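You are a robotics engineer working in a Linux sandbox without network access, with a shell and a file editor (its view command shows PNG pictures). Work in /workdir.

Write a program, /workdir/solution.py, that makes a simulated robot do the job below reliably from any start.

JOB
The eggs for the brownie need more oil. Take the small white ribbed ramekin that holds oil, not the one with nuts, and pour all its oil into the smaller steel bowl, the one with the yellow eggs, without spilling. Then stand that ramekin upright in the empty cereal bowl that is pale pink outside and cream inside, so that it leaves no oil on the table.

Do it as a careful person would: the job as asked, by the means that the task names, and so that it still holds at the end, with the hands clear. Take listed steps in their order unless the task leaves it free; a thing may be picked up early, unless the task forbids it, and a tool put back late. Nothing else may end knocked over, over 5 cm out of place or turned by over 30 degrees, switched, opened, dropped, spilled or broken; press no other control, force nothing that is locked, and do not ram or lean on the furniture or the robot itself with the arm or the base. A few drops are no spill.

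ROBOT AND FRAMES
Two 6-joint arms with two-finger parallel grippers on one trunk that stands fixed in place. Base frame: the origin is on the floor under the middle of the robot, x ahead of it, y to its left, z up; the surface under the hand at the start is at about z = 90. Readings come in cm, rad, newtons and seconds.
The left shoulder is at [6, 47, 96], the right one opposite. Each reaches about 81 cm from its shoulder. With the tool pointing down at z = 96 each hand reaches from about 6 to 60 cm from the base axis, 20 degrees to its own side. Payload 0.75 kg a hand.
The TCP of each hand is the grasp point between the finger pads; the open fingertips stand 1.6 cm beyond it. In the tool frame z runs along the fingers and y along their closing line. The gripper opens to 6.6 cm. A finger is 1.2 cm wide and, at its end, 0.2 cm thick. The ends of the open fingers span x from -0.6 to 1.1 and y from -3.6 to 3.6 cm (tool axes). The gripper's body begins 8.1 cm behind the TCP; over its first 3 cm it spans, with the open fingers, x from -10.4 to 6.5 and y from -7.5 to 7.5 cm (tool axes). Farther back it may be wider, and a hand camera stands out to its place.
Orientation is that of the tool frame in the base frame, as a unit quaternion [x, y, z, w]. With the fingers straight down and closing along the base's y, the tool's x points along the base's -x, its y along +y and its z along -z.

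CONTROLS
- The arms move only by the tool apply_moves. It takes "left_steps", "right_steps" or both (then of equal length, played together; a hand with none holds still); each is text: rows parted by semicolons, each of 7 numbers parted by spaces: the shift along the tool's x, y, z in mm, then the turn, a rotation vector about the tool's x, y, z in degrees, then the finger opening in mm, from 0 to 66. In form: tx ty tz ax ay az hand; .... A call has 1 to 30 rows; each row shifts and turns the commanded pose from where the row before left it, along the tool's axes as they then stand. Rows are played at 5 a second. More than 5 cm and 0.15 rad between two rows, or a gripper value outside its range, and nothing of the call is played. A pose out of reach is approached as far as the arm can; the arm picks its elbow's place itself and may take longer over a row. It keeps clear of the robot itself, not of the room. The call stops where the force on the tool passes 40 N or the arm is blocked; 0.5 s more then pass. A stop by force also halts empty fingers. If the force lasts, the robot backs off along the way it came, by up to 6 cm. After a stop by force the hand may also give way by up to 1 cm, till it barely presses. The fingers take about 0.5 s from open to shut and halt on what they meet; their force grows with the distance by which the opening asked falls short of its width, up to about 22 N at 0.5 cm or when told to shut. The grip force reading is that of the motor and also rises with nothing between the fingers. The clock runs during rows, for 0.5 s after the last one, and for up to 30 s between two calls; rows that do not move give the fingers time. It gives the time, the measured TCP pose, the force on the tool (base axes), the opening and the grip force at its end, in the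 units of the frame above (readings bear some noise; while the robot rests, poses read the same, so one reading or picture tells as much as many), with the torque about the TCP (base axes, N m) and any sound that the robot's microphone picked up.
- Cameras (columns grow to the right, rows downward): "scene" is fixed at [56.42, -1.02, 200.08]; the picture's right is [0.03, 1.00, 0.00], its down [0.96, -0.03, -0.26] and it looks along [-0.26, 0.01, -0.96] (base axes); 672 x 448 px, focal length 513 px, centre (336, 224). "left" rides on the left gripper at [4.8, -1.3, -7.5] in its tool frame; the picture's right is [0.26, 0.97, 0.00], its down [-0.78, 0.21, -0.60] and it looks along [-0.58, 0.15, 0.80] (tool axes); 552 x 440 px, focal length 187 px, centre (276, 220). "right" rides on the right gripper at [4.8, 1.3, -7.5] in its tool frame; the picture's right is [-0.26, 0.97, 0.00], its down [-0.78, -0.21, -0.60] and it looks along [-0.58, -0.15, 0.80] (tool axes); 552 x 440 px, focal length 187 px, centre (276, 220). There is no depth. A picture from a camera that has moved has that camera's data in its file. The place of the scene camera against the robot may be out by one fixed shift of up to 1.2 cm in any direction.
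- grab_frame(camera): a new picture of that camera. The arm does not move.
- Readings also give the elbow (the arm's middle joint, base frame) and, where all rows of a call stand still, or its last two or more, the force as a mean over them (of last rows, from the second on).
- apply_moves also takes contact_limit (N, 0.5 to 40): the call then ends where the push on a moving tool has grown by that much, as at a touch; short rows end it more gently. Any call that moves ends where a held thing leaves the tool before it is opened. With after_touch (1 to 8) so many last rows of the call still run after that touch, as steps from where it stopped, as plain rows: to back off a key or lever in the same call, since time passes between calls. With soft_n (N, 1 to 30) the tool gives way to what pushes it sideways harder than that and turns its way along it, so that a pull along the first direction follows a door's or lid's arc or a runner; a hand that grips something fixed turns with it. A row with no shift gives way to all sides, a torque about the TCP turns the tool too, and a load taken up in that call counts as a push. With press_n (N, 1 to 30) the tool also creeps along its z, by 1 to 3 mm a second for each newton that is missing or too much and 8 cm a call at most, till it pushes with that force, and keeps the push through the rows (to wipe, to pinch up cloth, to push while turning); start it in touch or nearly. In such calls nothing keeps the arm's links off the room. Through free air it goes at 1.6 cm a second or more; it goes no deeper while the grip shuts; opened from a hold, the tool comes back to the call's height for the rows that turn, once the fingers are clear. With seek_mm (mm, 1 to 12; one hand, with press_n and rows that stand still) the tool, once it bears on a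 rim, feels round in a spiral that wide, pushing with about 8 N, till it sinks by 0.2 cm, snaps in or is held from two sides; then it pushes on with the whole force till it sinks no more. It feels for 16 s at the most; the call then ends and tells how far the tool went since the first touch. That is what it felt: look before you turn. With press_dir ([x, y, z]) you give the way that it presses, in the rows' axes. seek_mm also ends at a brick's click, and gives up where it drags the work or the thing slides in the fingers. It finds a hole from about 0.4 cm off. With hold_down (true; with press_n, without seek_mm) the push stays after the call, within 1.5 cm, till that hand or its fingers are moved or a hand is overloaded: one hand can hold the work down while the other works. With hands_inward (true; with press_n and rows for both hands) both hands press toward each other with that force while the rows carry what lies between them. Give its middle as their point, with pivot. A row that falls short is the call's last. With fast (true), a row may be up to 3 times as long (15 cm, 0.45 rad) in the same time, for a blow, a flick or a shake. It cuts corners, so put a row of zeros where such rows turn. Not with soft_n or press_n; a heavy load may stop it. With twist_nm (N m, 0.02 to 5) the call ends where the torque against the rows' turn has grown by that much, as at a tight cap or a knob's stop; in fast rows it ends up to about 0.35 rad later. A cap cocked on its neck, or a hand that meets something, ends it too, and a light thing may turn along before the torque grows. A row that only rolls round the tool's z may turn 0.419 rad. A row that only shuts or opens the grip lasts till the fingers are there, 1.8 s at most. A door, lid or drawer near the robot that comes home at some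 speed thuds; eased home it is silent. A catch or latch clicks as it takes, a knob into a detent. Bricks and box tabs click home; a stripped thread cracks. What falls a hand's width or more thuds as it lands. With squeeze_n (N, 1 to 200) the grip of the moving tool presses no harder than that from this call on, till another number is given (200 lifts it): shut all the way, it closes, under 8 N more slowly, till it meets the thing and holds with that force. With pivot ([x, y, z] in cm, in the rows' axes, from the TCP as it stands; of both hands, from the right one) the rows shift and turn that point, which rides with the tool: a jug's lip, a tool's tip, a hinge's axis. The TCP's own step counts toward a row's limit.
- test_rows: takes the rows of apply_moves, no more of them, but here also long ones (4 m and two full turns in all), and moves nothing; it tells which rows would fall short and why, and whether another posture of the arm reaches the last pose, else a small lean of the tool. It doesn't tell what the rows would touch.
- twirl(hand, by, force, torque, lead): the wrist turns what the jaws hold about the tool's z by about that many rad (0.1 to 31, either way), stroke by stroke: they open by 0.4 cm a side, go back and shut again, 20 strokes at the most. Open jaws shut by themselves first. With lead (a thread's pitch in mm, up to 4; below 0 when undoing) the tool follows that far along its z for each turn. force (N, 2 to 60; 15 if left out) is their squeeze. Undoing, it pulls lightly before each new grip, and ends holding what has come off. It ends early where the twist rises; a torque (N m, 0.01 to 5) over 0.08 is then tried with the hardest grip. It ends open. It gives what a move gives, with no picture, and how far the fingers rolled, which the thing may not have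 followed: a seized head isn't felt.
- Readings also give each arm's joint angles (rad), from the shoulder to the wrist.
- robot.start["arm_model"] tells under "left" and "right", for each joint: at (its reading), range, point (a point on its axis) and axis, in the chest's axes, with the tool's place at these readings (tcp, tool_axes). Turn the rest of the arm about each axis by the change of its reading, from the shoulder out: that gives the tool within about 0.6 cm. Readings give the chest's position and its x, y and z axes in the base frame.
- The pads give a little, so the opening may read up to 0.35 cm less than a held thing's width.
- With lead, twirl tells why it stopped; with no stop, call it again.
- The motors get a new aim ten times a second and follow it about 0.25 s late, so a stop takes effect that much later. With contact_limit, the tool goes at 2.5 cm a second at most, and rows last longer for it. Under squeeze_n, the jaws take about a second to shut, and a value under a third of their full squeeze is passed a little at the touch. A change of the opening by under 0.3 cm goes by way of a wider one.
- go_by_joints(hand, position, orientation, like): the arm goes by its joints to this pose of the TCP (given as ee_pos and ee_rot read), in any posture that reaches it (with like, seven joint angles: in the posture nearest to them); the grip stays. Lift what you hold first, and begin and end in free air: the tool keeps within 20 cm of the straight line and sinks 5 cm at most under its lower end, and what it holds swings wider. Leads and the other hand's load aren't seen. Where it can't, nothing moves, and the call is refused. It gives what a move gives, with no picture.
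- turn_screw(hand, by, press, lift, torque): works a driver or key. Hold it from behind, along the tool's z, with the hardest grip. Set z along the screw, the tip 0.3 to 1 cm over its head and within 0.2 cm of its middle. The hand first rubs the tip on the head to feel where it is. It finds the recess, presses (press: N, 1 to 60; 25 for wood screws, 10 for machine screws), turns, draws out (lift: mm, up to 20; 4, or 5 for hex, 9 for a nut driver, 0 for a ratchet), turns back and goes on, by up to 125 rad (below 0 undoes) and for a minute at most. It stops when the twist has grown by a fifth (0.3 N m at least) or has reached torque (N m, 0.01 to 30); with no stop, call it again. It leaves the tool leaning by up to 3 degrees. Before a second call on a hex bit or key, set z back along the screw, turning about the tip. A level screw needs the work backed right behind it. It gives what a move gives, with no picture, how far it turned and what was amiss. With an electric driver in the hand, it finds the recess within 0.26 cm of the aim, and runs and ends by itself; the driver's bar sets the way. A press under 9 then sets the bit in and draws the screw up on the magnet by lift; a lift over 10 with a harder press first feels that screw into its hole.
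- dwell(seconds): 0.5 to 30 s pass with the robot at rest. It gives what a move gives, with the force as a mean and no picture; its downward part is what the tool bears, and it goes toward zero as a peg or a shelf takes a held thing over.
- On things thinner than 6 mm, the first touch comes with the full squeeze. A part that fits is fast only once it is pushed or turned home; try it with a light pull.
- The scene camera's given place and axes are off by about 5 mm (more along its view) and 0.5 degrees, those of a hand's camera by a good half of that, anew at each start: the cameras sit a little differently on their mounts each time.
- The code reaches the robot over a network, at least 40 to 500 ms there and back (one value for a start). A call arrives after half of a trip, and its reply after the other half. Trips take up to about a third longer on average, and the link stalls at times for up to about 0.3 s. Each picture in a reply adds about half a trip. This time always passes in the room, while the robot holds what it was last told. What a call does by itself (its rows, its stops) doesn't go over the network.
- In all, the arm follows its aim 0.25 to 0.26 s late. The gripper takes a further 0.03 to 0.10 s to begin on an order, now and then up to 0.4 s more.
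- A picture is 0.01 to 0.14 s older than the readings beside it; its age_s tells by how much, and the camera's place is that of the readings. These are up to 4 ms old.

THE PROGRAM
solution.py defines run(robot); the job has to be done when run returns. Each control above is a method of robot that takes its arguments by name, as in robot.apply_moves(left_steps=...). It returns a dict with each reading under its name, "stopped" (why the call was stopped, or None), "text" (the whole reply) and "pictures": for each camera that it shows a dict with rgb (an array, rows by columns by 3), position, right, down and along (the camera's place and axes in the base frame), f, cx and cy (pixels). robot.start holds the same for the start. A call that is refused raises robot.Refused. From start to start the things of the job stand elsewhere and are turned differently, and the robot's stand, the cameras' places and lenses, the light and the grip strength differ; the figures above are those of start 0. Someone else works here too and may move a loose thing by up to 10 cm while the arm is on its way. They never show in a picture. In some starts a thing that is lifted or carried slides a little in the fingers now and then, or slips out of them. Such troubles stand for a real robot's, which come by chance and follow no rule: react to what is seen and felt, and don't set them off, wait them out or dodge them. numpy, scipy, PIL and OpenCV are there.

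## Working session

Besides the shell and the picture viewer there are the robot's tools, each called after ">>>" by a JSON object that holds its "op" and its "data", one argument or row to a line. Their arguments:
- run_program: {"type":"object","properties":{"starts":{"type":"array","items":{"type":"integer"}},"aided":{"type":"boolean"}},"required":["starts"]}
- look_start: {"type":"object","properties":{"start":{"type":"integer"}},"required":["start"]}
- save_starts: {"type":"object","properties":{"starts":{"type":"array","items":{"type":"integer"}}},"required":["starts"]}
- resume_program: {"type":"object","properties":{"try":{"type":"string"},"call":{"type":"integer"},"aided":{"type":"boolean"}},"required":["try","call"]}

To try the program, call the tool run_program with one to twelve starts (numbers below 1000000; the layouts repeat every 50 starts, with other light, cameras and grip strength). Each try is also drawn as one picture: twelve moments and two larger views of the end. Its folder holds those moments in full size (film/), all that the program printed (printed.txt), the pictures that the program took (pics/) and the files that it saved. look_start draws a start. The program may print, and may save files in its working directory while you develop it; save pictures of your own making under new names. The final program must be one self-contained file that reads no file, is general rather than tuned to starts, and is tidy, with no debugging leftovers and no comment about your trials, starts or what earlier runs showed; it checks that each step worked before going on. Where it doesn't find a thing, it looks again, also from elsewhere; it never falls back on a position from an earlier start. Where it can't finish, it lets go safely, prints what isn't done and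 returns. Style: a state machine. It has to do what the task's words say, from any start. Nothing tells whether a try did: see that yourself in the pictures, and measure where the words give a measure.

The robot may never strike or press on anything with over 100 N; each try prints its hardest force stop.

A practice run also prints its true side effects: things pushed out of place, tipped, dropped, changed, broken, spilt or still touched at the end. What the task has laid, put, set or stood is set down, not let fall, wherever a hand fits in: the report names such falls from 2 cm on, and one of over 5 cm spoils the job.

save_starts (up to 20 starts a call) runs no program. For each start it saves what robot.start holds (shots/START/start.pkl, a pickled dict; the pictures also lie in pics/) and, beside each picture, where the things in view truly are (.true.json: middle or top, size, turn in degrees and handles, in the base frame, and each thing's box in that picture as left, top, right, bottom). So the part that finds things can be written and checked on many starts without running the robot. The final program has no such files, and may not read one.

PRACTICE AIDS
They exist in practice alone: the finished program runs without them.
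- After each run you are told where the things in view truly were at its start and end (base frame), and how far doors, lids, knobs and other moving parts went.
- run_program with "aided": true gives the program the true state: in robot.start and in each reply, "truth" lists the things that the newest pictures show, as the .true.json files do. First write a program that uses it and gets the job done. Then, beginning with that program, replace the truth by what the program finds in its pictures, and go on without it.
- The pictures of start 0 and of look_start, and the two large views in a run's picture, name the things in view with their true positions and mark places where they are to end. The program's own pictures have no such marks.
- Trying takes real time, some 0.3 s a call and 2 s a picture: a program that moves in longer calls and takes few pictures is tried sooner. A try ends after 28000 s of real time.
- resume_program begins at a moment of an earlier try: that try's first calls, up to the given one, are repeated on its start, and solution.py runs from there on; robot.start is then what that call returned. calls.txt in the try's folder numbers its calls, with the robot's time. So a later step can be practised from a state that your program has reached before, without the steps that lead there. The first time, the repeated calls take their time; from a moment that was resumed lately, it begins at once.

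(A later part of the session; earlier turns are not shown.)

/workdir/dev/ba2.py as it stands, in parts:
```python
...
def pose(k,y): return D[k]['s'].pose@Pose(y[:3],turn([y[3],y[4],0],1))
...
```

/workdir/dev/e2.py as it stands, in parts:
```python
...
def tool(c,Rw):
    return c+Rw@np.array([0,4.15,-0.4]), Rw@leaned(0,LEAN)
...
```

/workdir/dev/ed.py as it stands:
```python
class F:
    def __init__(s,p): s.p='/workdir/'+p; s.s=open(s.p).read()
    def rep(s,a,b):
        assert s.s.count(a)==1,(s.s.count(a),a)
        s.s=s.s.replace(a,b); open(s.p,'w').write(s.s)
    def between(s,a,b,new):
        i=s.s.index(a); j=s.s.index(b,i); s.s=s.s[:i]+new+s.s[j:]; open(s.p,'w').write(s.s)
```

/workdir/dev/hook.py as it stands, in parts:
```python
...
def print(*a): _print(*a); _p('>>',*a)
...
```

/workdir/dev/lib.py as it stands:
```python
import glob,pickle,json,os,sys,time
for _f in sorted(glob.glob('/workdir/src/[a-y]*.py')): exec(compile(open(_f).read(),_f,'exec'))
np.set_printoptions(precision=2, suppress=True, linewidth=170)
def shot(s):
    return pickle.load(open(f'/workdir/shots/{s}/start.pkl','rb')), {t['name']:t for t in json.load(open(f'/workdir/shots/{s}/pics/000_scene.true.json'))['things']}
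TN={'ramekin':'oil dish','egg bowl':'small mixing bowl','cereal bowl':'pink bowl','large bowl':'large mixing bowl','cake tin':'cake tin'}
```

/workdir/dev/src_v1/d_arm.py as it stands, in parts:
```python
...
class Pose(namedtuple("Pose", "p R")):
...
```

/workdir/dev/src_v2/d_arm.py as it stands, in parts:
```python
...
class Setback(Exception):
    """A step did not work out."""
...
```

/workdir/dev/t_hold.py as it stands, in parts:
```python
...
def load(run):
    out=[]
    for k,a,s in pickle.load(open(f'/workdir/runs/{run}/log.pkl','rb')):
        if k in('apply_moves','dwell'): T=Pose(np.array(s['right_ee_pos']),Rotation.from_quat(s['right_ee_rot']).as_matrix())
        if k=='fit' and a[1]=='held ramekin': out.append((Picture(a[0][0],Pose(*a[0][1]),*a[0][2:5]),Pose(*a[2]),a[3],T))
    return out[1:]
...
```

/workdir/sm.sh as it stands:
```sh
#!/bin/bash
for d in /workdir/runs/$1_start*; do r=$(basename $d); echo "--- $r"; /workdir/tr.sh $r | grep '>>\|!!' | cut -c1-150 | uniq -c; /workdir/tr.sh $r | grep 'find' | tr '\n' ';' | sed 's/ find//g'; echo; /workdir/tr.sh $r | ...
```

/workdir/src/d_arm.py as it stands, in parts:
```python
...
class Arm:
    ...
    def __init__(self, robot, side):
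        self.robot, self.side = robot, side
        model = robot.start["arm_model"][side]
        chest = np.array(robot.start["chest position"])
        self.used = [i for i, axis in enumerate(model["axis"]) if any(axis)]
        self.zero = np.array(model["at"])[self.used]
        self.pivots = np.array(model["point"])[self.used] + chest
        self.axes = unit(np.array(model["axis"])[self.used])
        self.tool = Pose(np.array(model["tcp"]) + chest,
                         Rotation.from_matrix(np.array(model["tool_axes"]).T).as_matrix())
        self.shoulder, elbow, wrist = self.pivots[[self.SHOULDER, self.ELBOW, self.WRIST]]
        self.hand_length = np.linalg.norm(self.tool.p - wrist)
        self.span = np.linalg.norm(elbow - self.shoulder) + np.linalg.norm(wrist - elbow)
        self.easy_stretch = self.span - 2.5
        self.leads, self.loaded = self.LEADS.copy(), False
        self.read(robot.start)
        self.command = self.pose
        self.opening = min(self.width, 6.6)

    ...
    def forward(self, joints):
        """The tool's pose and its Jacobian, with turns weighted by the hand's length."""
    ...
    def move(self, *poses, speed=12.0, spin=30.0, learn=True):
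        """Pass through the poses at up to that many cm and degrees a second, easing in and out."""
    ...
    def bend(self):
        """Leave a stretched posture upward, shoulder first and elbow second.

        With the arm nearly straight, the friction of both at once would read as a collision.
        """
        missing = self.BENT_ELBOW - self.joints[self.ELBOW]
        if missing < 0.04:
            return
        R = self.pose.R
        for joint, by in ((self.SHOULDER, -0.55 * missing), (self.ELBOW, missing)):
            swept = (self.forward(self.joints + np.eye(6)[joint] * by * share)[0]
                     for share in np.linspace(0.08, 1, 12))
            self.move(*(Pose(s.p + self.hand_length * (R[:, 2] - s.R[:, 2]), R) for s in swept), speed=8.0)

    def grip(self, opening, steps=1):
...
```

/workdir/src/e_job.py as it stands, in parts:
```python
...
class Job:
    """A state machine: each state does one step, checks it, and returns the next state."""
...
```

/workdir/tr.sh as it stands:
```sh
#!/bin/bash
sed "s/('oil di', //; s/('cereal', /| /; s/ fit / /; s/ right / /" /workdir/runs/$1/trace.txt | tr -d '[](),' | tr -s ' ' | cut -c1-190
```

```bash
cd /workdir && ./sm.sh 015 | cut -c1-420; ./tr.sh 015_start17 | head -50;  ./tr.sh 015_start11 | sed -n '/== aim/,$p'; ./tr.sh 015_start53 | sed -n '/== aim/,$p'
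```

```text
--- 015_start11
 cere 59.6 -13.8; egg 48.6 8.6; full 32.6 0.6; full 32.8 0.6; full 32.8 0.6; egg 48.6 8.6; cere 59.6 -13.8;
 fing.87 full.59 full.62 held.62 held.66 held.66 held.66 held.68 held.67 cere.64 held.65 cere.61 empt.57
hold 0.22 4.09 -0.82 -0.4 -1.7;hold 0.14 4.17 -0.56 -13. -2.1;
 pic 41 58.7 -13.3 94.2 1 | 58.9 -13.4 93.1 0; pic 43 58.6 -13.2 94.0 2 | 58.7 -13.2 93.1 0; pic 45 58.6 -13.2 94.0 2 | 58.7 -13.2 93.1 0;
--- 015_start16
 cere 53.8 -12. ; egg 53.6 8.6; full 35.6 0.2; full 35.8 0.2; full 35.6 0.2; egg 53.6 8.6; cere 53.8 -12.2;
 fing.81 full.57 full.58 held.67 held.64 held.63 held.69 held.64 held.55 cere.71 held.61 cere.68 empt.62
hold 0.21 4.04 -0.75 -0.6 -0.8;hold 0.21 4.06 -0.6 -11.3 -2. ;
 pic 44 53.3 -11.6 94.2 2 | 53.5 -11.7 93.1 0; pic 46 53.3 -11.6 94.0 3 | 53.4 -11.7 93.1 0; pic 48 53.3 -11.6 94.0 3 | 53.4 -11.7 93.1 0;
--- 015_start17
      1 !! 1 't: 1.7' 'right hand out of reach approached as far as the arm can: row 5 row 5: joint 5 at its end 1 is at the shoulder; short by 1.4 cm and 0.0
      1 >> survey: a move fell short
      1 !! 2 't: 3.0' 'right hand out of reach approached as far as the arm can: row 3 row 3: joint 5 at its end 1 is at the shoulder; short by 1.1 cm and 0.0
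      1 >> survey: a move fell short
      1 !! 3 't: 4.4' 'right hand out of reach approached as far as the arm can: row 3 row 3: joint 5 at its end 1 is at the shoulder; short by 1.3 cm and 0.0
      1 >> survey: a move fell short
      1 !! 4 't: 5.7' 'right hand out of reach approached as far as the arm can: row 3 row 3: joint 5 at its end 1 is at the shoulder; short by 1.0 cm and 0.0
      1 >> survey: a move fell short
      1 !! 5 't: 7.1' 'right hand out of reach approached as far as the arm can: row 3 row 3: joint 5 at its end 1 is at the shoulder; short by 1.0 cm and 0.0
      1 >> survey: a move fell short
      1 !! 6 't: 8.4' 'right hand out of reach approached as far as the arm can: row 3 row 3: joint 5 at its end 1 is at the shoulder; short by 0.6 cm and 0.0
      1 >> survey: a move fell short
      1 !! 7 't: 9.8' 'right hand out of reach approached as far as the arm can: row 3 row 3: joint 5 at its end 1 is at the shoulder; short by 0.6 cm and 0.0
      1 >> survey: a move fell short
 cere 50. -14.2; full 30.8 -4.6; egg 48.2 9.4; full 30.8 -4.4; full 30.6 -4.4; egg 48.2 9.4; cere 50. -14.2;
 fing.81 full.56 full.59 held.62 held.67 held.66 held.67 held.70 held.66 cere.65 held.67 cere.63 empt.67
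hold 0.12 4.09 -0.67 -1.6 -2.2;hold 0.12 4.12 -0.6 -2.1 -2. ;
 pic 48 49.8 -14.1 94.2 2 | 49.8 -14.3 93.3 4; pic 50 49.3 -14.4 94.0 3 | 49.3 -14.5 93.1 0; pic 52 49.3 -14.4 94.0 3 | 49.3 -14.5 93.1 0;
--- 015_start53
 full 35.6 -1.2; cere 61.4 -12.6; egg 53. 8.8; full 35.6 -1. ; full None; egg 53. 8.6; cere 61.4 -12.8;
 fing.79 full.55 full.58 held.67 held.66 held.66 held.67 held.69 held.68 cere.61 held.67 cere.61 empt.72
hold 0.16 4.11 -0.74 -1.2 -2.2;hold 0.08 4.09 -0.74 -2. -2.1;
 pic 42 61.4 -12.5 94.3 1 | 61.6 -12.5 93.1 0; pic 44 61.2 -12.3 94.1 2 | 61.3 -12.3 93.1 0; pic 46 61.3 -12.3 94.1 0 | 61.3 -12.3 93.1 0;
== survey
== withdraw
!! 1 't: 1.7' 'right hand out of reach approached as far as the arm can: row 5 row 5: joint 5 at its end 1 is at the shoulder; short by 1.4 cm and 0.0 rad'
 mv 1 r t 1.7 22.6 -18.8 124.2 err 1.08 2.05 -1.58 F 9. 18. 16. w 6.59 el 0.77 lead -34 0 -9 9
>> survey: a move fell short
== recover
== survey
== withdraw
!! 2 't: 3.0' 'right hand out of reach approached as far as the arm can: row 3 row 3: joint 5 at its end 1 is at the shoulder; short by 1.1 cm and 0.0 rad'
 mv 2 r t 3.0 21.2 -20.9 125.8 err 1.37 2.4 -1.48 F 9. 16. 19. w 6.59 el 0.80 lead -34 0 -9 9
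>> survey: a move fell short
== recover
== survey
== withdraw
!! 3 't: 4.4' 'right hand out of reach approached as far as the arm can: row 3 row 3: joint 5 at its end 1 is at the shoulder; short by 1.3 cm and 0.0 rad'
 mv 3 r t 4.4 20.6 -22.1 126.8 err 1.02 1.78 -0.94 F 7. 15. 19. w 6.59 el 0.83 lead -34 0 -9 9
>> survey: a move fell short
== recover
== survey
== withdraw
!! 4 't: 5.7' 'right hand out of reach approached as far as the arm can: row 3 row 3: joint 5 at its end 1 is at the shoulder; short by 1.0 cm and 0.0 rad'
 mv 4 r t 5.7 19.9 -23.2 127.7 err 0.68 1.28 -0.46 F 7. 14. 19. w 6.59 el 0.85 lead -34 0 -9 9
>> survey: a move fell short
== recover
== survey
== withdraw
!! 5 't: 7.1' 'right hand out of reach approached as far as the arm can: row 3 row 3: joint 5 at its end 1 is at the shoulder; short by 1.0 cm and 0.0 rad'
 mv 5 r t 7.1 19.1 -24.4 128.6 err 0.27 0.44 -0.09 F 6. 13. 20. w 6.59 el 0.88 lead -34 0 -9 9
>> survey: a move fell short
== recover
== survey
== withdraw
!! 6 't: 8.4' 'right hand out of reach approached as far as the arm can: row 3 row 3: joint 5 at its end 1 is at the shoulder; short by 0.6 cm and 0.0 rad'
 mv 6 r t 8.4 18.4 -25.7 129.4 err 0.09 0.04 0.2 F 4. 11. 18. w 6.59 el 0.90 lead -34 0 -9 9
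>> survey: a move fell short
== recover
== survey
== withdraw
!! 7 't: 9.8' 'right hand out of reach approached as far as the arm can: row 3 row 3: joint 5 at its end 1 is at the shoulder; short by 0.6 cm and 0.0 rad'
 mv 7 r t 9.8 17.8 -26.9 130.1 err -0.25 -0.55 0.47 F 4. 10. 18. w 6.59 el 0.92 lead -34 0 -9 9
>> survey: a move fell short
== recover
== survey
== withdraw
 mv 8 r t 13.1 30. -47. 118. err -0.08 -0.41 0.05 F -0. 2. 6. w 6.59 el 1.50 lead -34 0 -9 9
 pic 10 scene 30.7 -4.8 92.3 0
 find cere 50. -14.2
 find full 30.8 -4.6
 find egg 48.2 9.4
== approach
== aim
 pic 31 scene 38.9 2.2 105.3 3 | 58.9 -13.4 93.1 0
 find cere 59.6 -13.8
 mv 32 r t 75.9 55.4 -11.7 104. err -0.22 0.27 0.47 F -18. -12. -6. w 0.43 el 0.90 lead -34 -2 -13 2
 pic 33 57.6 -14.5 102.9 8 | 58.9 -13.4 93.1 0
 held 57.21 -15.09 104.9 d 0.04 -0.15 -0.43 ax -6.1 -5.9 sc 0.67 hold 0.13 4.15 -0.54 -12.9 -2.3
 cere 58.51 -13.47 95.64 d -0.72 0.6 -0.25 ax 2.1 -2.5 sc 0.64
 mv 34 r t 80.7 56.6 -10.2 101.8 err -0.11 0.25 0.4 F -27. -20. -13. w 0.43 el 0.78 lead -34 1 -11 2
 mv 35 r t 82.3 56.6 -10.2 101.8 err -0.2 -0.03 -0.37 F -17. -13. -7. w 0.43 el 0.79 lead -34 1 -11 -3
 mv 36 r t 84.0 56.6 -10.2 101.8 err 0.21 0.08 0.57 F 10. 8. -2. w 0.43 el 0.76 lead -34 1 -2 -2
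 pic 37 59.1 -13.1 100.6 6 | 58.9 -13.4 93.1 0
 held 58.84 -13.76 102.7 d -0. -0.02 0.03 ax -4.5 -6.5 sc 0.65 hold 0.14 4.17 -0.56 -13. -2.1
 cere 58.53 -13.55 95.77 d 0.02 -0.09 0.13 ax 1.8 -2.2 sc 0.61
== set_down
 mv 38 r t 89.0 56.5 -10. 98.6 err 0.03 0.09 -0.02 F -6. -5. -1. w 0.43 el 0.77 lead -34 -1 -2 2
 mv 39 r t 91.1 56.5 -10. 96.8 err 0.07 -0.18 -0.04 F 5. 2. 4. w 0.43 el 0.78 lead -34 -1 -2 3
 mv 40 r t 93.2 56.4 -9.9 95.6 err 0.13 -0.22 0.43 F -18. -15. -4. w 0.43 el 0.78 lead -34 -1 -2 3
 pic 41 58.7 -13.3 94.2 1 | 58.9 -13.4 93.1 0
 pic 43 58.6 -13.2 94.0 2 | 58.7 -13.2 93.1 0
 mv 44 r t 98.4 56.5 -10. 101.4 err -0.09 -0.05 -0.96 F -3. -3. -10. w 0.88 el 0.77 lead -34 -1 -2 3
== verify
 pic 45 58.6 -13.2 94.0 2 | 58.7 -13.2 93.1 0
 empt 58.35 -13.42 96.16 d -0.31 0.36 -0.2 ax 3. -4.7 sc 0.57
== withdraw
 mv 46 r t 102.7 53.8 -11.9 107. err -0.01 -0.04 -0.67 F -2. -2. -10. w 0.88 el 0.77 lead -43 -1 -2 3
 mv 47 r t 105.0 51.4 -13.7 111.2 err 0.07 0.15 0.41 F 24. 18. 11. w 0.88 el 0.77 lead -40 -1 -2 3
 mv 48 r t 107.3 52.2 -13. 106.2 err 0.05 0.06 0.23 F 12. 9. 7. w 0.88 el 0.94 lead -40 -1 -2 6
 mv 49 r t 111.8 30. -47. 118. err -0.69 0.19 0.28 F 0. 1. -10. w 0.88 el 1.50 lead -40 -1 -2 6
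== aim
 pic 31 scene 44.1 2.0 105.3 2 | 61.6 -12.5 93.1 0
 find cere 61.4 -12.8
 mv 32 r t 73.0 39.8 1.8 110.7 err -0.24 0.18 -0.04 F 0. 0. -10. w 0.72 el 0.78 lead -41 -6 -9 13
 mv 33 r t 75.1 40.2 2.8 106.3 err -0.16 0.14 0.27 F 10. 12. 6. w 0.72 el 0.93 lead -41 -6 -9 15
 mv 34 r t 80.0 57.5 -11.5 103.8 err -0.01 0.44 0.7 F -20. -13. -9. w 0.72 el 0.85 lead -41 -8 -9 15
 pic 35 59.2 -13.9 103.2 2 | 61.6 -12.5 93.1 0
 held 59.51 -14.61 105.18 d 0.01 -0.02 -0.12 ax -0.6 -1.6 sc 0.68 hold 0.13 4.08 -0.72 -1.9 -2.1
 cere 61.54 -13.03 95.48 d -0.53 0.45 -0.16 ax 3.2 0.1 sc 0.61
 mv 36 r t 84.7 58.8 -10.1 101.4 err 0.03 0.4 0.74 F -23. -17. -10. w 0.72 el 0.76 lead -41 -7 0 15
 mv 37 r t 86.5 58.8 -10.1 101.4 err -0.06 0.01 -0.14 F 3. 3. 5. w 0.72 el 0.79 lead -41 -5 0 9
 pic 38 60.4 -13.0 99.9 1 | 61.6 -12.5 93.1 0
 held 60.78 -13.65 101.89 d 0.04 0.02 0.01 ax 1.1 -1.2 sc 0.67 hold 0.08 4.09 -0.74 -2. -2.1
 cere 61.73 -13.13 95.63 d 0.18 -0.1 0.15 ax 2.3 -0.2 sc 0.61
== set_down
 mv 39 r t 91.4 59.8 -9.6 98.1 err 0.27 0.15 0.43 F -22. -16. -7. w 0.72 el 0.77 lead -41 -3 2 9
 mv 40 r t 93.4 59.7 -9.6 96.3 err 0.01 0.07 -0.04 F 5. 3. 4. w 0.72 el 0.79 lead -41 -6 2 13
 mv 41 r t 95.6 59.7 -9.6 95.1 err 0.17 -0.06 0.46 F 27. 19. 2. w 0.72 el 0.82 lead -41 -6 2 13
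 pic 42 61.4 -12.5 94.3 1 | 61.6 -12.5 93.1 0
 pic 44 61.2 -12.3 94.1 2 | 61.3 -12.3 93.1 0
 mv 45 r t 100.8 59.8 -9.7 101.4 err -0.05 -0.12 -0.2 F 18. 13. 2. w 1.2 el 0.77 lead -41 -6 2 13
== verify
 pic 46 61.3 -12.3 94.1 0 | 61.3 -12.3 93.1 0
 empt 61.33 -12.87 95.97 d -0.56 0.33 -0.27 ax 1.9 -1.1 sc 0.72
== withdraw
 mv 47 r t 104.7 57.5 -11.4 107. err 0.03 0.05 0.04 F 16. 12. 2. w 1.2 el 0.76 lead -42 -6 2 13
 mv 48 r t 107.0 55.1 -13.1 112.2 err -0.04 -0.07 0.21 F 19. 14. 7. w 1.2 el 0.76 lead -40 -6 2 13
 mv 49 r t 109.2 56. -12.5 107. err -0.1 -0.02 0.5 F 8. 6. 7. w 1.2 el 0.94 lead -40 -6 2 18
 mv 50 r t 113.7 30. -47. 118. err -0.64 0.14 0.53 F 1. 2. -9. w 1.2 el 1.49 lead -40 -6 2 18
```

```bash
cd /workdir && ./tr.sh 015_start17 | sed -n '/== aim/,$p'; cd dev; python3 - <<'E'
from lib import *
for s in [*range(20),*range(50,70),*range(100,120)]:
    st,T=shot(s)
    if abs(st['right_ee_pos'][1]+47)>1 or abs(st['left_ee_pos'][1]-47)>1: print(s,np.array(st['right_ee_pos']),np.array(st['right_joint angles']),np.array(st['left_ee_pos']),np.array(st['left_joint angles']))
for r in sorted(glob.glob('/workdir/runs/01[1-5]*')):
    log=pickle.load(open(r+'/log.pkl','rb'))
    F=sorted([(round(float(np.linalg.norm(s['right_force']))),s['t'],round(s['right_joint angles'][3],2)) for k,a,s in log if k=='apply_moves'])[::-1][:3]
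    print(r[-11:],F)
E
```

```text
== aim
 pic 39 scene 39.1 2.9 105.6 2 | 49.8 -14.5 93.1 0
 find cere 50. -14.2
 mv 40 r t 91.5 44.6 -12.3 104.7 err 0.09 0.04 0.31 F 3. 2. 6. w 0.68 el 1.51 lead -19 12 -11 1
 pic 41 47.4 -15.9 102.9 1 | 49.8 -14.5 93.1 0
 held 47.08 -15.58 105.5 d -0.03 0.12 -0.08 ax -0.1 -1.7 sc 0.66 hold 0.06 4.1 -0.58 -1.5 -2.4
 cere 49.54 -13.83 96.34 d 0.11 0.07 0.02 ax -0.6 -1.4 sc 0.65
 mv 42 r t 96.2 46. -11.5 102.3 err 0.22 -0.13 0.39 F -4. -4. 2. w 0.68 el 1.51 lead -19 14 -11 1
 mv 43 r t 97.9 46. -11.5 102.3 err -0.19 0.2 0.03 F 2. 2. 3. w 0.68 el 1.51 lead -19 15 -11 1
 pic 44 48.5 -14.9 100.2 1 | 49.8 -14.5 93.1 0
 held 48.2 -14.66 102.8 d -0.04 -0.05 0.05 ax -0.4 -2.4 sc 0.67 hold 0.12 4.12 -0.6 -2.1 -2. 
 cere 49.54 -14.01 96.3 d -0. -0.18 -0.04 ax -0.3 -1.5 sc 0.63
== set_down
 mv 45 r t 102.9 47.1 -10.7 98.9 err -0.11 0.06 -0.02 F -8. -7. -1. w 0.68 el 1.52 lead -19 17 -11 1
 mv 46 r t 105.1 47.1 -10.7 97.1 err 0.04 0.05 0.09 F 1. 0. 4. w 0.68 el 1.55 lead -19 16 -11 4
 mv 47 r t 107.4 47.1 -10.6 95.9 err 0.06 0.06 0.41 F 2. 1. 9. w 0.68 el 1.57 lead -19 16 -11 4
 pic 48 49.8 -14.1 94.2 2 | 49.8 -14.3 93.3 4
 pic 50 49.3 -14.4 94.0 3 | 49.3 -14.5 93.1 0
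 mv 51 r t 113.0 47.2 -10.6 101.6 err -0.01 0.13 -0.44 F 1. 0. -9. w 1.17 el 1.45 lead -19 16 -11 4
== verify
 pic 52 49.3 -14.4 94.0 3 | 49.3 -14.5 93.1 0
 empt 48.94 -14. 96.59 d -0.67 -0.06 -0.27 ax -2. -5.6 sc 0.67
== withdraw
 mv 53 r t 117.1 47.2 -10.5 107. err -0.02 0.09 -0.3 F -6. -5. -8. w 1.17 el 1.29 lead -19 16 -17 4
 mv 54 r t 121.5 30. -47. 118. err -0.06 -0.58 0.22 F 2. -0. -9. w 1.17 el 1.48 lead -19 16 -17 4
1 [ 25.62 -13.61 120.03] [1.04 0.28 0.   0.69 0.   2.18 1.04] [ 30.09  47.   119.73] [ 0.   -0.28  0.    1.4   0.    2.04  0.  ]
2 [ 30.23 -18.61 120.06] [0.86 0.21 0.   0.8  0.   2.14 0.86] [ 30.04  46.95 115.82] [ 0.   -0.34  0.    1.58  0.    1.9   0.  ]
5 [ 25.59 -13.71 120.03] [1.04 0.28 0.   0.7  0.   2.18 1.04] [ 30.05  47.07 119.74] [-0.   -0.28  0.    1.4   0.    2.04 -0.  ]
6 [ 25.04 -14.74 120.03] [1.04 0.22 0.   0.79 0.   2.15 1.04] [ 30.05  47.02 119.7 ] [-0.   -0.28  0.    1.4   0.    2.04 -0.  ]
7 [ 25.38 -14.02 120.11] [1.04 0.26 0.   0.73 0.   2.17 1.04] [ 30.03  47.03 119.77] [-0.   -0.28  0.    1.4   0.    2.04 -0.  ]
9 [ 29.92 -19.01 120.06] [0.86 0.19 0.   0.83 0.   2.13 0.86] [ 30.1   47.04 119.7 ] [-0.   -0.28  0.    1.4   0.    2.03 -0.  ]
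10 [ 25.06 -14.61 120.08] [1.04 0.23 0.   0.78 0.   2.15 1.03] [ 30.08  46.98 119.73] [ 0.   -0.28  0.    1.4  -0.    2.04  0.  ]
17 [ 25.35 -14.19 120.08] [1.04 0.25 0.   0.74 0.   2.16 1.04] [ 30.02  46.96 115.79] [ 0.   -0.34  0.    1.59 -0.    1.9   0.  ]
50 [ 30.04 -46.99 115.88] [ 0.   -0.34  0.    1.58  0.    1.9   0.  ] [ 29.14  20.21 120.11] [0.86 0.12 0.   0.92 0.   2.11 0.86]
52 [ 25.41 -14.1  120.05] [1.04 0.26 0.   0.73 0.   2.16 1.04] [ 30.06  46.94 115.81] [ 0.   -0.34  0.    1.58  0.    1.9   0.  ]
54 [ 25.59 -13.72 120.07] [1.04 0.28 0.   0.7  0.   2.18 1.04] [ 30.    46.98 115.8 ] [ 0.   -0.34  0.    1.59 -0.    1.9   0.  ]
55 [ 25.94 -13.08 119.93] [1.04 0.31 0.   0.65 0.   2.19 1.04] [ 30.06  47.04 119.64] [-0.   -0.29  0.    1.4   0.    2.03 -0.  ]
56 [ 25.25 -14.37 120.06] [1.04 0.24 0.   0.76 0.   2.15 1.04] [ 30.07  47.02 119.73] [-0.   -0.28  0.    1.4   0.    2.04 -0.  ]
57 [ 25.81 -13.21 120.03] [1.04 0.31 0.   0.65 0.   2.19 1.04] [ 30.04  47.02 119.72] [-0.   -0.29  0.    1.4   0.    2.04 -0.  ]
58 [ 25.62 -13.67 120.04] [1.04 0.28 0.   0.69 0.   2.18 1.04] [ 30.07  46.98 119.63] [ 0.   -0.29  0.    1.4   0.    2.03  0.  ]
59 [ 25.76 -13.33 120.06] [1.04 0.3  0.   0.66 0.   2.19 1.04] [ 30.1   47.03 119.63] [-0.   -0.28  0.    1.4   0.    2.03 -0.  ]
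60 [ 29.89 -19.07 120.05] [0.86 0.18 0.   0.84 0.   2.13 0.86] [ 30.07  46.98 119.71] [ 0.   -0.28  0.    1.4  -0.    2.04  0.  ]
62 [ 30.06 -47.03 115.82] [ 0.   -0.34  0.    1.58 -0.    1.9  -0.  ] [ 25.68  13.52 120.1 ] [1.04 0.29 0.   0.68 0.   2.19 1.04]
63 [ 25.87 -13.2  119.96] [1.04 0.31 0.   0.65 0.   2.19 1.04] [ 30.05  46.97 119.76] [ 0.   -0.28  0.    1.4  -0.    2.04  0.  ]
66 [ 25.94 -13.06 119.95] [1.04 0.32 0.   0.64 0.   2.19 1.04] [ 30.06  46.97 119.65] [ 0.   -0.29  0.    1.41 -0.    2.03  0.  ]
68 [ 30.05 -47.   115.84] [ 0.   -0.34  0.    1.58 -0.    1.9  -0.  ] [ 28.77  20.8  120.06] [0.86 0.1  0.   0.96 0.   2.1  0.85]
100 [ 30.03 -47.   115.86] [ 0.   -0.34  0.    1.58  0.    1.9   0.  ] [ 29.75  19.27 120.1 ] [0.86 0.17 0.   0.85 0.   2.13 0.86]
102 [ 30.18 -18.62 120.05] [0.87 0.21 0.   0.8  0.   2.14 0.86] [ 30.02  46.96 115.85] [ 0.   -0.34  0.    1.58  0.    1.9   0.  ]
105 [ 25.14 -14.51 120.02] [1.04 0.23 0.   0.77 0.   2.15 1.04] [ 30.05  47.02 119.77] [-0.   -0.28  0.    1.4   0.    2.04 -0.  ]
106 [ 29.24 -20.09 120.05] [0.86 0.13 0.   0.91 0.   2.11 0.86] [ 30.05  47.04 119.7 ] [-0.   -0.29  0.    1.4   0.    2.04 -0.  ]
108 [ 25.32 -14.16 120.06] [1.04 0.25 0.   0.74 0.   2.16 1.04] [ 30.1   46.98 119.64] [ 0.   -0.29  0.    1.4   0.    2.03  0.  ]
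109 [ 25.88 -13.12 120.  ] [1.04 0.31 0.   0.65 0.   2.19 1.04] [ 30.11  47.05 119.57] [-0.   -0.29  0.    1.41  0.    2.03 -0.  ]
112 [ 30.05 -47.04 115.83] [ 0.   -0.34  0.    1.58 -0.    1.9  -0.  ] [ 25.72  13.48 120.07] [1.04 0.29 0.   0.67 0.   2.19 1.04]
113 [ 30.07 -47.06 115.8 ] [-0.   -0.34  0.    1.58 -0.    1.9  -0.  ] [ 25.79  13.4  120.06] [1.04 0.3  0.   0.66 0.   2.19 1.04]
114 [ 25.72 -13.56 120.07] [1.04 0.29 0.   0.68 0.   2.18 1.04] [ 30.05  47.04 115.86] [ 0.   -0.34  0.    1.58 -0.    1.9  -0.  ]
115 [ 25.86 -13.21 119.99] [1.04 0.31 0.   0.65 0.   2.19 1.04] [ 30.07  46.99 119.77] [ 0.   -0.28  0.    1.4  -0.    2.04  0.  ]
117 [ 25.   -14.79 120.13] [1.04 0.21 0.   0.79 0.   2.14 1.04] [ 30.04  46.96 115.85] [ 0.   -0.34  0.    1.58 -0.    1.9   0.  ]
119 [ 30.36 -18.41 120.11] [0.87 0.22 0.   0.78 0.   2.15 0.86] [ 30.05  46.97 115.82] [ 0.   -0.34  0.    1.58 -0.    1.9   0.  ]
/011_start0 [(33, 41.8, 0.71), (28, 37.2, 0.92), (22, 102.0, 1.13)]
/011_start1 [(33, 46.0, 0.75), (30, 66.9, 0.81), (21, 90.8, 0.79)]
011_start12 [(19, 110.8, 1.21), (19, 89.9, 1.07), (19, 18.8, 1.29)]
011_start18 [(34, 97.5, 0.51), (34, 53.0, 0.58), (26, 64.3, 0.5)]
/011_start6 [(26, 107.0, 1.24), (22, 41.4, 1.21), (21, 120.2, 0.92)]
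/011_start7 [(23, 22.0, 1.23), (20, 18.6, 1.23), (19, 27.3, 1.29)]
012_start12 [(16, 37.0, 1.49), (15, 184.9, 1.49), (15, 166.5, 1.49)]
012_start15 [(22, 168.0, 1.09), (22, 133.4, 1.08), (22, 116.2, 1.08)]
/012_start2 [(23, 103.4, 1.38), (23, 41.5, 1.23), (21, 116.3, 1.08)]
/012_start7 [(29, 40.9, 0.94), (23, 46.1, 1.32), (19, 19.1, 1.22)]
013_start12 [(34, 91.3, 0.54), (26, 86.9, 1.06), (24, 133.5, 0.54)]
013_start15 [(32, 80.8, 0.55), (27, 101.3, 0.48), (22, 64.7, 1.23)]
013_start19 [(31, 100.0, 0.89), (30, 116.5, 0.77), (30, 83.4, 0.7)]
/013_start8 [(35, 35.9, 0.73), (27, 56.3, 0.71), (20, 71.8, 0.72)]
014_start10 [(27, 78.8, 0.85), (24, 679.8, 1.21), (24, 41.3, 1.0)]
014_start11 [(29, 36.9, 1.05), (28, 136.0, 0.96), (27, 46.1, 1.02)]
014_start13 [(29, 40.7, 0.99), (26, 55.6, 1.0), (25, 50.8, 1.0)]
/014_start9 [(29, 77.4, 0.99), (26, 39.9, 1.03), (25, 42.9, 1.03)]
015_start11 [(36, 80.7, 0.78), (32, 105.0, 0.77), (29, 36.0, 1.06)]
015_start16 [(33, 37.5, 0.78), (29, 84.5, 0.93), (19, 99.4, 0.93)]
015_start17 [(28, 51.4, 0.98), (26, 54.5, 0.98), (26, 3.0, 0.8)]
015_start53 [(33, 95.6, 0.82), (30, 84.7, 0.76), (29, 97.2, 0.84)]
```

```bash
cd /workdir && python3 - <<'E'
import sys; sys.path.insert(0,'dev')
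from ed import F
f=F('src/d_arm.py')
f.rep('self.easy_stretch = self.span - 2.5','self.easy_stretch = self.span - 3.0')
f.rep('''        """Leave a stretched posture upward, shoulder first and elbow second.
''','''        """Leave a low, stretched posture upward, shoulder first and elbow second.
''')
f.rep('if missing < 0.04:','if missing < 0.04 or self.pose.p[2] > self.shoulder[2] + 20.0:')
f.rep('''            swept = (self.forward(self.joints + np.eye(6)[joint] * by * share)[0]
                     for share in np.linspace(0.08, 1, 12))
            self.move(*(Pose(s.p + self.hand_length * (R[:, 2] - s.R[:, 2]), R) for s in swept), speed=8.0)''','''            swept = (self.forward(self.joints + np.eye(6)[joint] * by * share)[0]
                     for share in np.linspace(0.08, 1, 12))
            path = (Pose(tool.p + self.hand_length * (R[:, 2] - tool.axis), R) for tool in swept)
            self.move(*path, speed=8.0)''')
E
cat > dev/force1.py <<'E'

# ---- forced paths
_run2=run
def run(robot):
    global find
    T={t['name']:t for t in robot.start['truth']}
    c=T['oil dish']['centre']
    key={(35.8,-0.9):'reseat',(33.1,-8.7):'moved',(31.1,3.4):'putback',(35.4,-6.2):'lookout'}[(c[0],c[1])]
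    print('forcing',key)
    f0=find; cnt={}
    if key=='reseat':
        a0=Job.aim; v0=Job.verify
        def aim(self):
            if self.seatings==0: self.arm.easy_stretch=self.arm.span-8.2
            return a0(self)
        def verify(self):
            self.arm.easy_stretch=self.arm.span-3
            return v0(self)
        Job.aim=aim; Job.verify=verify
    if key=='moved':
        def find(p,name,last=None):
            r=f0(p,name,last); cnt[name]=cnt.get(name,0)+1
            if r is not None:
                if name=='full ramekin' and cnt[name]==1: r=r+[0,9,0]
                if name=='egg bowl' and cnt[name]<=2: r=r+[-6,-6,0]
                if name=='cereal bowl' and cnt[name]<=3: r=r+[8,-2,0]
            return r
    if key=='putback':
        c0=Job.check_hold
        def check_hold(self,p):
            c0(self,p); cnt['h']=cnt.get('h',0)+1
            if cnt['h'] in (1,4): raise Setback('forced slide')
        Job.check_hold=check_hold
    if key=='lookout':
        def find(p,name,last=None):
            if p.rgb.shape[1]>600 and last is None: return None
            return f0(p,name,last)
    _run2(robot)
E
./mk.sh dev dev/force1.py && echo built
```

```text
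built
```

>>> {"op": "run_program", "data": {
  "starts": [103,60,63,59],
  "aided": true
}}

```text
start 103: the program ran to its end; ended at 152 s after 75 calls; force stops 0; side effects: none; picture: runs/016_start103/film.png
truly, at the start (base frame, cm): oil dish middle [35.8, -0.9, 92.3], turned 91.0 degrees; small mixing bowl middle [53.2, 8.9, 95.0], turned 90.0 degrees; pink bowl top [61.6, -12.5, 90.7], turned 88.0 degrees; silicone spatula middle [46.5, -49.5, 90.6], turned -178.0 degrees; cake tin middle [46.5, -33.5, 93.7], turned 90.0 degrees; whisk middle [47.5, -59.0, 92.7], turned 168.0 degrees; large mixing bowl middle [57.2, 33.4, 96.1], turned 90.0 degrees; lid middle [39.0, 80.0, 102.0], turned 75.0 degrees; fork middle [62.3, 39.4, 98.0], turned -111.0 degrees; cocoa tin middle [39.0, 80.0, 96.3], turned 75.0 degrees; small hanging ring middle [45.3, 15.1, 96.5], turned to 90.0 degrees (shut 8.0, open 100.0); wooden spoon middle [64.5, -54.5, 90.8], turned 93.0 degrees; serving tray middle [56.9, 22.2, 91.5], turned 90.0 degrees
truly, at the end (base frame, cm): oil dish middle [61.3, -12.1, 94.0], turned 75.0 degrees; small mixing bowl middle [53.2, 8.9, 95.0], turned 90.0 degrees; pink bowl top [61.3, -12.3, 90.7], turned 89.0 degrees; silicone spatula middle [46.5, -49.5, 90.6], turned -178.0 degrees; cake tin middle [46.5, -33.5, 93.7], turned 90.0 degrees; whisk middle [47.5, -59.0, 92.7], turned 168.0 degrees; large mixing bowl middle [57.2, 33.4, 96.1], turned 90.0 degrees; lid middle [39.0, 80.0, 102.0], turned 75.0 degrees; fork middle [62.2, 39.3, 97.9], turned -110.0 degrees; cocoa tin middle [39.0, 80.0, 96.3], turned 75.0 degrees; small hanging ring middle [45.3, 15.1, 96.5], turned to 90.0 degrees (shut 8.0, open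 100.0); serving tray middle [56.9, 22.2, 91.5], turned 90.0 degrees; wooden spoon middle [64.5, -54.5, 90.8], turned 93.0 degrees
truly, parts that move: small hanging ring turns from 8 (shut) to 100 (open) degrees: 90 at the start, 90 to 90 on the way, 90 at the end; large hanging ring turns from 8 (shut) to 100 (open) degrees: 35.1 at the start, 35.1 to 35.8 on the way, 35.8 at the end; split ring turns from -70 (shut) to 70 (open) degrees: 0 at the start, 0 to 0 on the way, 0 at the end
forcing reseat

start 60: the program ran to its end; ended at 145 s after 62 calls; force stops 0; side effects: none; picture: runs/016_start60/film.png
truly, at the start (base frame, cm): oil dish middle [33.1, -8.7, 92.3], turned -179.0 degrees; small mixing bowl middle [48.2, 8.9, 95.0], turned 90.0 degrees; pink bowl top [48.2, -12.0, 90.7], turned 92.0 degrees; cake tin middle [41.5, -33.5, 93.7], turned 90.0 degrees; cereal bowl middle [48.2, -12.0, 93.1], turned 92.0 degrees; large mixing bowl middle [52.2, 33.4, 96.1], turned 90.0 degrees; fork middle [57.3, 39.4, 98.0], turned -111.0 degrees; lid middle [34.0, 80.0, 102.0], turned 75.0 degrees; hazelnut dish middle [42.0, 69.5, 92.3], turned 90.0 degrees; cocoa tin middle [34.0, 80.0, 96.3], turned 75.0 degrees; small hanging ring middle [40.3, 15.1, 96.5], turned to 90.0 degrees (shut 8.0, open 100.0); fork middle [51.7, 7.1, 95.6], turned 170.0 degrees; silicone spatula middle [41.5, -49.5, 90.6], turned -178.0 degrees; serving tray middle [51.9, 22.2, 91.5], turned 90.0 degrees
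truly, at the end (base frame, cm): oil dish middle [48.2, -11.9, 94.1], turned 171.0 degrees; small mixing bowl middle [48.2, 8.9, 95.0], turned 90.0 degrees; pink bowl top [48.2, -11.9, 90.7], turned 92.0 degrees; silicone spatula middle [41.5, -49.5, 90.6], turned -178.0 degrees; cake tin middle [41.5, -33.5, 93.7], turned 90.0 degrees; whisk middle [42.5, -59.0, 92.7], turned 168.0 degrees; large mixing bowl middle [52.2, 33.4, 96.1], turned 90.0 degrees; fork middle [57.3, 39.3, 98.0], turned -110.0 degrees; lid middle [34.0, 80.0, 102.0], turned 75.0 degrees; hazelnut dish middle [42.0, 69.5, 92.3], turned 90.0 degrees; wooden spoon middle [59.5, -54.5, 90.8], turned 93.0 degrees; cocoa tin middle [34.0, 80.0, 96.3], turned 75.0 degrees; small hanging ring middle [40.3, 15.1, 96.5], turned to 90.0 degrees (shut 8.0, open 100.0); serving tray middle [51.9, 22.2, 91.5], turned 90.0 degrees
truly, parts that move: small hanging ring turns from 8 (shut) to 100 (open) degrees: 90 at the start, 90 to 90 on the way, 90 at the end; large hanging ring turns from 8 (shut) to 100 (open) degrees: 33.9 at the start, 33.9 to 34.3 on the way, 34.3 at the end; split ring turns from -70 (shut) to 70 (open) degrees: 0 at the start, 0 to 0 on the way, 0 at the end
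forcing moved
approach: the hand camera does not show the full ramekin where it should be
aim: the hand camera does not show the cereal bowl where it should be

start 63: the program ran to its end; ended at 261 s after 107 calls; force stops 0; side effects: none; picture: runs/016_start63/film.png
truly, at the start (base frame, cm): oil dish middle [31.1, 3.4, 92.3], turned -2.0 degrees; small mixing bowl middle [48.2, 8.9, 95.0], turned 90.0 degrees; pink bowl top [44.1, -13.3, 90.7], turned 178.0 degrees; cereal bowl middle [44.1, -13.3, 93.1], turned 178.0 degrees; large mixing bowl middle [52.2, 33.4, 96.1], turned 90.0 degrees; fork middle [57.3, 39.4, 98.0], turned -111.0 degrees; lid middle [34.0, 80.0, 102.0], turned 75.0 degrees; hazelnut dish middle [42.0, 69.5, 92.3], turned 90.0 degrees; cake tin middle [41.5, -33.5, 93.7], turned 90.0 degrees; small hanging ring middle [40.3, 15.1, 96.5], turned to 90.0 degrees (shut 8.0, open 100.0); cocoa tin middle [34.0, 80.0, 96.3], turned 75.0 degrees; fork middle [51.7, 7.1, 95.6], turned 170.0 degrees; serving tray middle [51.9, 22.2, 91.5], turned 90.0 degrees
truly, at the end (base frame, cm): oil dish middle [44.2, -13.4, 94.1], turned -14.0 degrees; small mixing bowl middle [48.2, 8.9, 95.0], turned 90.0 degrees; pink bowl top [44.1, -13.3, 90.7], turned 178.0 degrees; silicone spatula middle [41.5, -49.5, 90.6], turned -178.0 degrees; cake tin middle [41.5, -33.5, 93.7], turned 90.0 degrees; whisk middle [42.5, -59.0, 92.7], turned 168.0 degrees; large mixing bowl middle [52.2, 33.4, 96.1], turned 90.0 degrees; fork middle [57.3, 39.3, 98.0], turned -110.0 degrees; lid middle [34.0, 80.0, 102.0], turned 75.0 degrees; hazelnut dish middle [42.0, 69.5, 92.3], turned 90.0 degrees; wooden spoon middle [59.5, -54.5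, 90.8], turned 93.0 degrees; small hanging ring middle [40.3, 15.1, 96.5], turned to 90.0 degrees (shut 8.0, open 100.0); cocoa tin middle [34.0, 80.0, 96.3], turned 75.0 degrees; serving tray middle [51.9, 22.2, 91.5], turned 90.0 degrees; cereal bowl middle [44.1, -13.3, 93.1], turned 178.0 degrees
truly, parts that move: small hanging ring turns from 8 (shut) to 100 (open) degrees: 90 at the start, 90 to 90 on the way, 90 at the end; large hanging ring turns from 8 (shut) to 100 (open) degrees: 33 at the start, 33 to 34.7 on the way, 34.7 at the end; split ring turns from -70 (shut) to 70 (open) degrees: 0 at the start, 0 to 0 on the way, 0 at the end
forcing putback
lift: forced slide
pour: forced slide

start 59: the program ran to its end; ended at 137 s after 60 calls; force stops 0; side effects: none; picture: runs/016_start59/film.png
truly, at the start (base frame, cm): oil dish middle [35.4, -6.2, 92.3], turned 93.0 degrees; small mixing bowl middle [53.2, 3.9, 95.0], turned 90.0 degrees; pink bowl top [49.4, -19.0, 90.7], turned -3.0 degrees; lid middle [39.0, 75.0, 102.0], turned 75.0 degrees; cereal bowl middle [49.4, -19.0, 93.1], turned -3.0 degrees; hazelnut dish middle [47.0, 64.5, 92.3], turned 90.0 degrees; cocoa tin middle [39.0, 75.0, 96.3], turned 75.0 degrees; small hanging ring middle [45.3, 10.1, 96.5], turned to 90.0 degrees (shut 8.0, open 100.0); large mixing bowl middle [57.2, 28.4, 96.1], turned 90.0 degrees; fork middle [62.3, 34.4, 98.0], turned -111.0 degrees; fork middle [56.7, 2.1, 95.6], turned 170.0 degrees; cake tin middle [46.5, -38.5, 93.7], turned 90.0 degrees; lid middle [40.0, 87.0, 106.7], turned 90.0 degrees
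truly, at the end (base frame, cm): oil dish middle [49.1, -18.6, 94.0], turned 76.0 degrees; small mixing bowl middle [53.2, 3.9, 95.0], turned 90.0 degrees; pink bowl top [49.1, -18.8, 90.7], turned -5.0 degrees; silicone spatula middle [46.5, -54.5, 90.6], turned -178.0 degrees; cake tin middle [46.5, -38.5, 93.7], turned 90.0 degrees; lid middle [39.0, 75.0, 102.0], turned 75.0 degrees; hazelnut dish middle [47.0, 64.5, 92.3], turned 90.0 degrees; whisk middle [47.5, -64.0, 92.7], turned 168.0 degrees; cocoa tin middle [39.0, 75.0, 96.3], turned 75.0 degrees; large mixing bowl middle [57.2, 28.4, 96.1], turned 90.0 degrees; fork middle [62.3, 34.3, 98.0], turned -110.0 degrees; cereal bowl middle [49.1, -18.8, 93.1], turned -5.0 degrees; lid middle [40.0, 87.0, 106.7], turned 90.0 degrees; wooden spoon middle [64.5, -59.5, 90.8], turned 93.0 degrees
truly, parts that move: small hanging ring turns from 8 (shut) to 100 (open) degrees: 90 at the start, 90 to 90 on the way, 90 at the end; large hanging ring turns from 8 (shut) to 100 (open) degrees: 33 at the start, 33 to 34.6 on the way, 34.6 at the end; split ring turns from -70 (shut) to 70 (open) degrees: 0 at the start, 0 to 0 on the way, 0 at the end
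forcing lookout
approach: the ramekin has been moved
```

```bash
cd /workdir && ./sm.sh 016 | cut -c1-520; ./tr.sh 016_start103 | sed -n '/== set_down/,$p' | grep -v '^ mv' ; ./tr.sh 016_start63 | sed -n '/== put_back/,/== recover/p'
```

```text
--- 016_start103
      1 >> forcing reseat
 cere 61.6 -11.6; full 36. -0.2; egg 53.4 9.6; full None; full None; egg 53.2 9.4; cere 61.6 -11.6; cere None;
 fing.84 full.61 full.58 held.70 held.68 held.67 held.71 held.71 held.60 cere.69 held.60 cere.69 empt.69 held.60 held.68 cere.66 held.68 cere.64 empt.63
hold 0.21 4.08 -0.81 -1.1 -2.2;hold -0.03 4.13 -0.69 -6.4 -2.1;
 pic 43 61.8 -11.5 94.5 19 | 61.6 -12.4 93.1 0; pic 45 61.7 -11.8 94.1 15 | 61.5 -12.4 93.1 0; pic 47 61.5 -11.7 94.1 16 | 61.5 -12.4 93.1 0; pic 57 61.5 -11.6 96.2 19 | 61.3 -12.3 93.1 0; pic 59 scene 61.8 -11.4 103.9 22 | 61.3 -12.3 93.1 0; pic 61 59.6 -13.4 102.7 5 | 61.3 -12.3 93.1 0; pic 63 60.4 -12.2 100.1 6 | 61.3 -12.3 93.1 0; pic 67 61.3 -12.1 94.2 2 | 61.3 -12.3 93.1 0; pic 69 61.3 -12.1 94.1 3 | 61.3 -12.2 93.1 0; pic 71 61.3 -12.1 94.0 3 | 61.3 -12.3 93.1 0;
--- 016_start59
      1 >> forcing lookout
      1 >> approach: the ramekin has been moved
 full None; cere 50.4 -17.4; egg None; full None; egg None; full 35. -4.8; egg 53.4 5. ; full 35.2 -6.2; full 35.2 -6.2; cere 49.2 -18.8; egg 52.8 4.2; full 35.2 -6.2; full 35.2 -6.2; egg 52.8 3.8; cere 49.2 -19. ;
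 fing.89 full.60 full.57 held.62 held.61 held.60 held.65 held.68 held.70 cere.68 held.71 cere.65 empt.67
hold 0.29 4.12 -0.97 -1.2 -1.9;hold 0.12 4.09 -0.88 -5.2 -0.4;
 pic 54 49.4 -18.6 94.3 2 | 49.4 -18.9 93.1 1; pic 56 49.1 -18.6 94.0 3 | 49.1 -18.8 93.1 0; pic 58 49.1 -18.6 94.0 3 | 49.1 -18.8 93.1 0;
--- 016_start60
      1 >> forcing moved
      1 >> approach: the hand camera does not show the full ramekin where it should be
      1 >> aim: the hand camera does not show the cereal bowl where it should be
 egg 48.4 8.4; cere 48.6 -12.6; full 33.4 -9.4; full None; egg 48.4 8.4; cere 48.6 -12.6; full 33.4 -9.4; full 33.4 -9.2; full 33.4 -9.2; egg 48.4 8.4; egg 48.4 8.4; cere 48.4 -12.6; cere None; cere 48.6 -12.6; cere 48.6 -12.6;
 fing.86 full.32 full.32 full.34 full.56 full.61 held.62 held.72 held.71 held.69 held.68 held.71 held.67 cere.00 cere.31 cere.30 held.66 cere.68 held.67 cere.67 empt.65
hold 0.24 4.06 -0.76 -0.8 -2.4;hold 0.23 4.12 -0.64 -1.6 -1.9;
 pic 56 48.4 -11.9 94.2 1 | 48.3 -12.0 93.1 0; pic 58 48.2 -11.9 94.1 2 | 48.2 -11.9 93.1 0; pic 60 48.2 -11.9 94.1 2 | 48.2 -11.9 93.1 0;
--- 016_start63
      1 >> forcing putback
      1 >> lift: forced slide
      1 >> pour: forced slide
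 egg 47.8 9. ; cere 43.8 -13. ; full 30.8 3.6; full 31. 3.6; full None; egg 47.8 9. ; cere 43.8 -13. ; full 31. 3.6; full 31.2 3.6; full None; egg 47.8 9. ; egg 47.8 9. ; cere 43.8 -13. ; full 31.4 3.4; full 31.4 3.4; full None; egg 47.6 9. ; cere 43.8 -13. ;
 fing.83 full.58 full.64 held.59 full.60 full.64 held.60 held.67 held.66 full.60 full.62 held.61 held.69 held.67 held.66 held.67 held.65 cere.66 held.64 cere.64 empt.64
hold 0.2 4.01 -0.91 -1. -0.3;hold 0.14 4.07 -0.72 -1.8 -0.4;
 pic 101 44.3 -13.4 94.2 1 | 44.2 -13.3 93.1 0; pic 103 44.2 -13.4 94.1 2 | 44.1 -13.3 93.1 0; pic 105 44.2 -13.4 94.1 1 | 44.1 -13.3 93.1 0;
== set_down
 pic 43 61.8 -11.5 94.5 19 | 61.6 -12.4 93.1 0
 pic 45 61.7 -11.8 94.1 15 | 61.5 -12.4 93.1 0
== verify
 pic 47 61.5 -11.7 94.1 16 | 61.5 -12.4 93.1 0
 empt 61.99 -12.93 96.59 d 0.06 0.02 -0.27 ax -0.7 -18.5 sc 0.69
== grasp
== lift
 pic 57 61.5 -11.6 96.2 19 | 61.3 -12.3 93.1 0
 held 62.22 -13.13 98.9 d 0.13 0.11 0.05 ax -0.8 -21.8 sc 0.60 hold 0.09 4.18 -0.71 -3.2 -2. 
== aim
 pic 59 scene 61.8 -11.4 103.9 22 | 61.3 -12.3 93.1 0
 find cere None
 pic 61 59.6 -13.4 102.7 5 | 61.3 -12.3 93.1 0
 held 59.84 -14.21 104.65 d 0.08 0.07 -0.09 ax -3.7 -3.2 sc 0.68 hold -0.04 4.16 -0.65 -6.2 -2.4
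 cere 61.4 -12.79 95.64 d -0.58 0.46 -0. ax 2.2 -0.5 sc 0.66
 pic 63 60.4 -12.2 100.1 6 | 61.3 -12.3 93.1 0
 held 60.58 -13.06 102.18 d -0.03 0.02 0.06 ax -4.1 -5. sc 0.68 hold -0.03 4.13 -0.69 -6.4 -2.1
 cere 61.54 -12.89 95.8 d 0.14 -0.1 0.15 ax 1.1 -1.4 sc 0.64
== set_down
 pic 67 61.3 -12.1 94.2 2 | 61.3 -12.3 93.1 0
 pic 69 61.3 -12.1 94.1 3 | 61.3 -12.2 93.1 0
== verify
 pic 71 61.3 -12.1 94.0 3 | 61.3 -12.3 93.1 0
 empt 61.59 -12.94 95.99 d -0.02 -0.04 -0.33 ax 1.2 -4.3 sc 0.63
== withdraw
== put_back
 mv 19 r t 42.0 27.6 5.4 96.7 err 0. 0.06 -0.04 F -5. -18. -6. w 0.62 el 1.48 lead -25 8 -5 8
 mv 20 r t 44.4 27.7 5.4 94.9 err 0.12 0.07 0.03 F 0. 4. 5. w 0.62 el 1.51 lead -25 8 -5 9
 mv 21 r t 47.0 27.7 5.4 93.7 err -0.11 -0.03 0.19 F -2. 1. 5. w 0.61 el 1.54 lead -25 8 -5 9
 pic 22 31.3 3.4 92.4 1 | 44.1 -13.3 93.1 0
 pic 24 31.3 3.4 92.3 0 | 44.1 -13.3 93.1 0
 mv 25 r t 53.4 27.6 5.4 99.4 err -0.1 0.01 -0.33 F 1. 4. -6. w 1.08 el 1.44 lead -25 8 -5 9
== recover
== put_back
 mv 51 r t 115.6 28. 5.5 100.7 err -0.2 0.08 0.09 F 1. 3. 5. w 0.52 el 1.39 lead -25 4 0 14
 mv 52 r t 118.5 27.9 5.5 96.6 err -0.11 -0.03 -0.1 F 0. 1. 3. w 0.52 el 1.49 lead -25 6 0 9
 mv 53 r t 120.9 28. 5.5 94.8 err 0.12 0.07 0.12 F 2. 3. 4. w 0.52 el 1.50 lead -25 4 0 15
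 mv 54 r t 123.5 28. 5.5 93.7 err 0. -0. 0.11 F 0. 3. 6. w 0.52 el 1.53 lead -25 4 0 15
 pic 55 31.6 3.3 92.3 1 | 44.1 -13.3 93.1 0
 pic 57 31.6 3.3 92.3 0 | 44.1 -13.3 93.1 0
 mv 58 r t 130.0 28.1 5.5 99.2 err -0.07 -0.03 -0.46 F -0. -1. -9. w 1.01 el 1.43 lead -25 4 0 15
== recover
```

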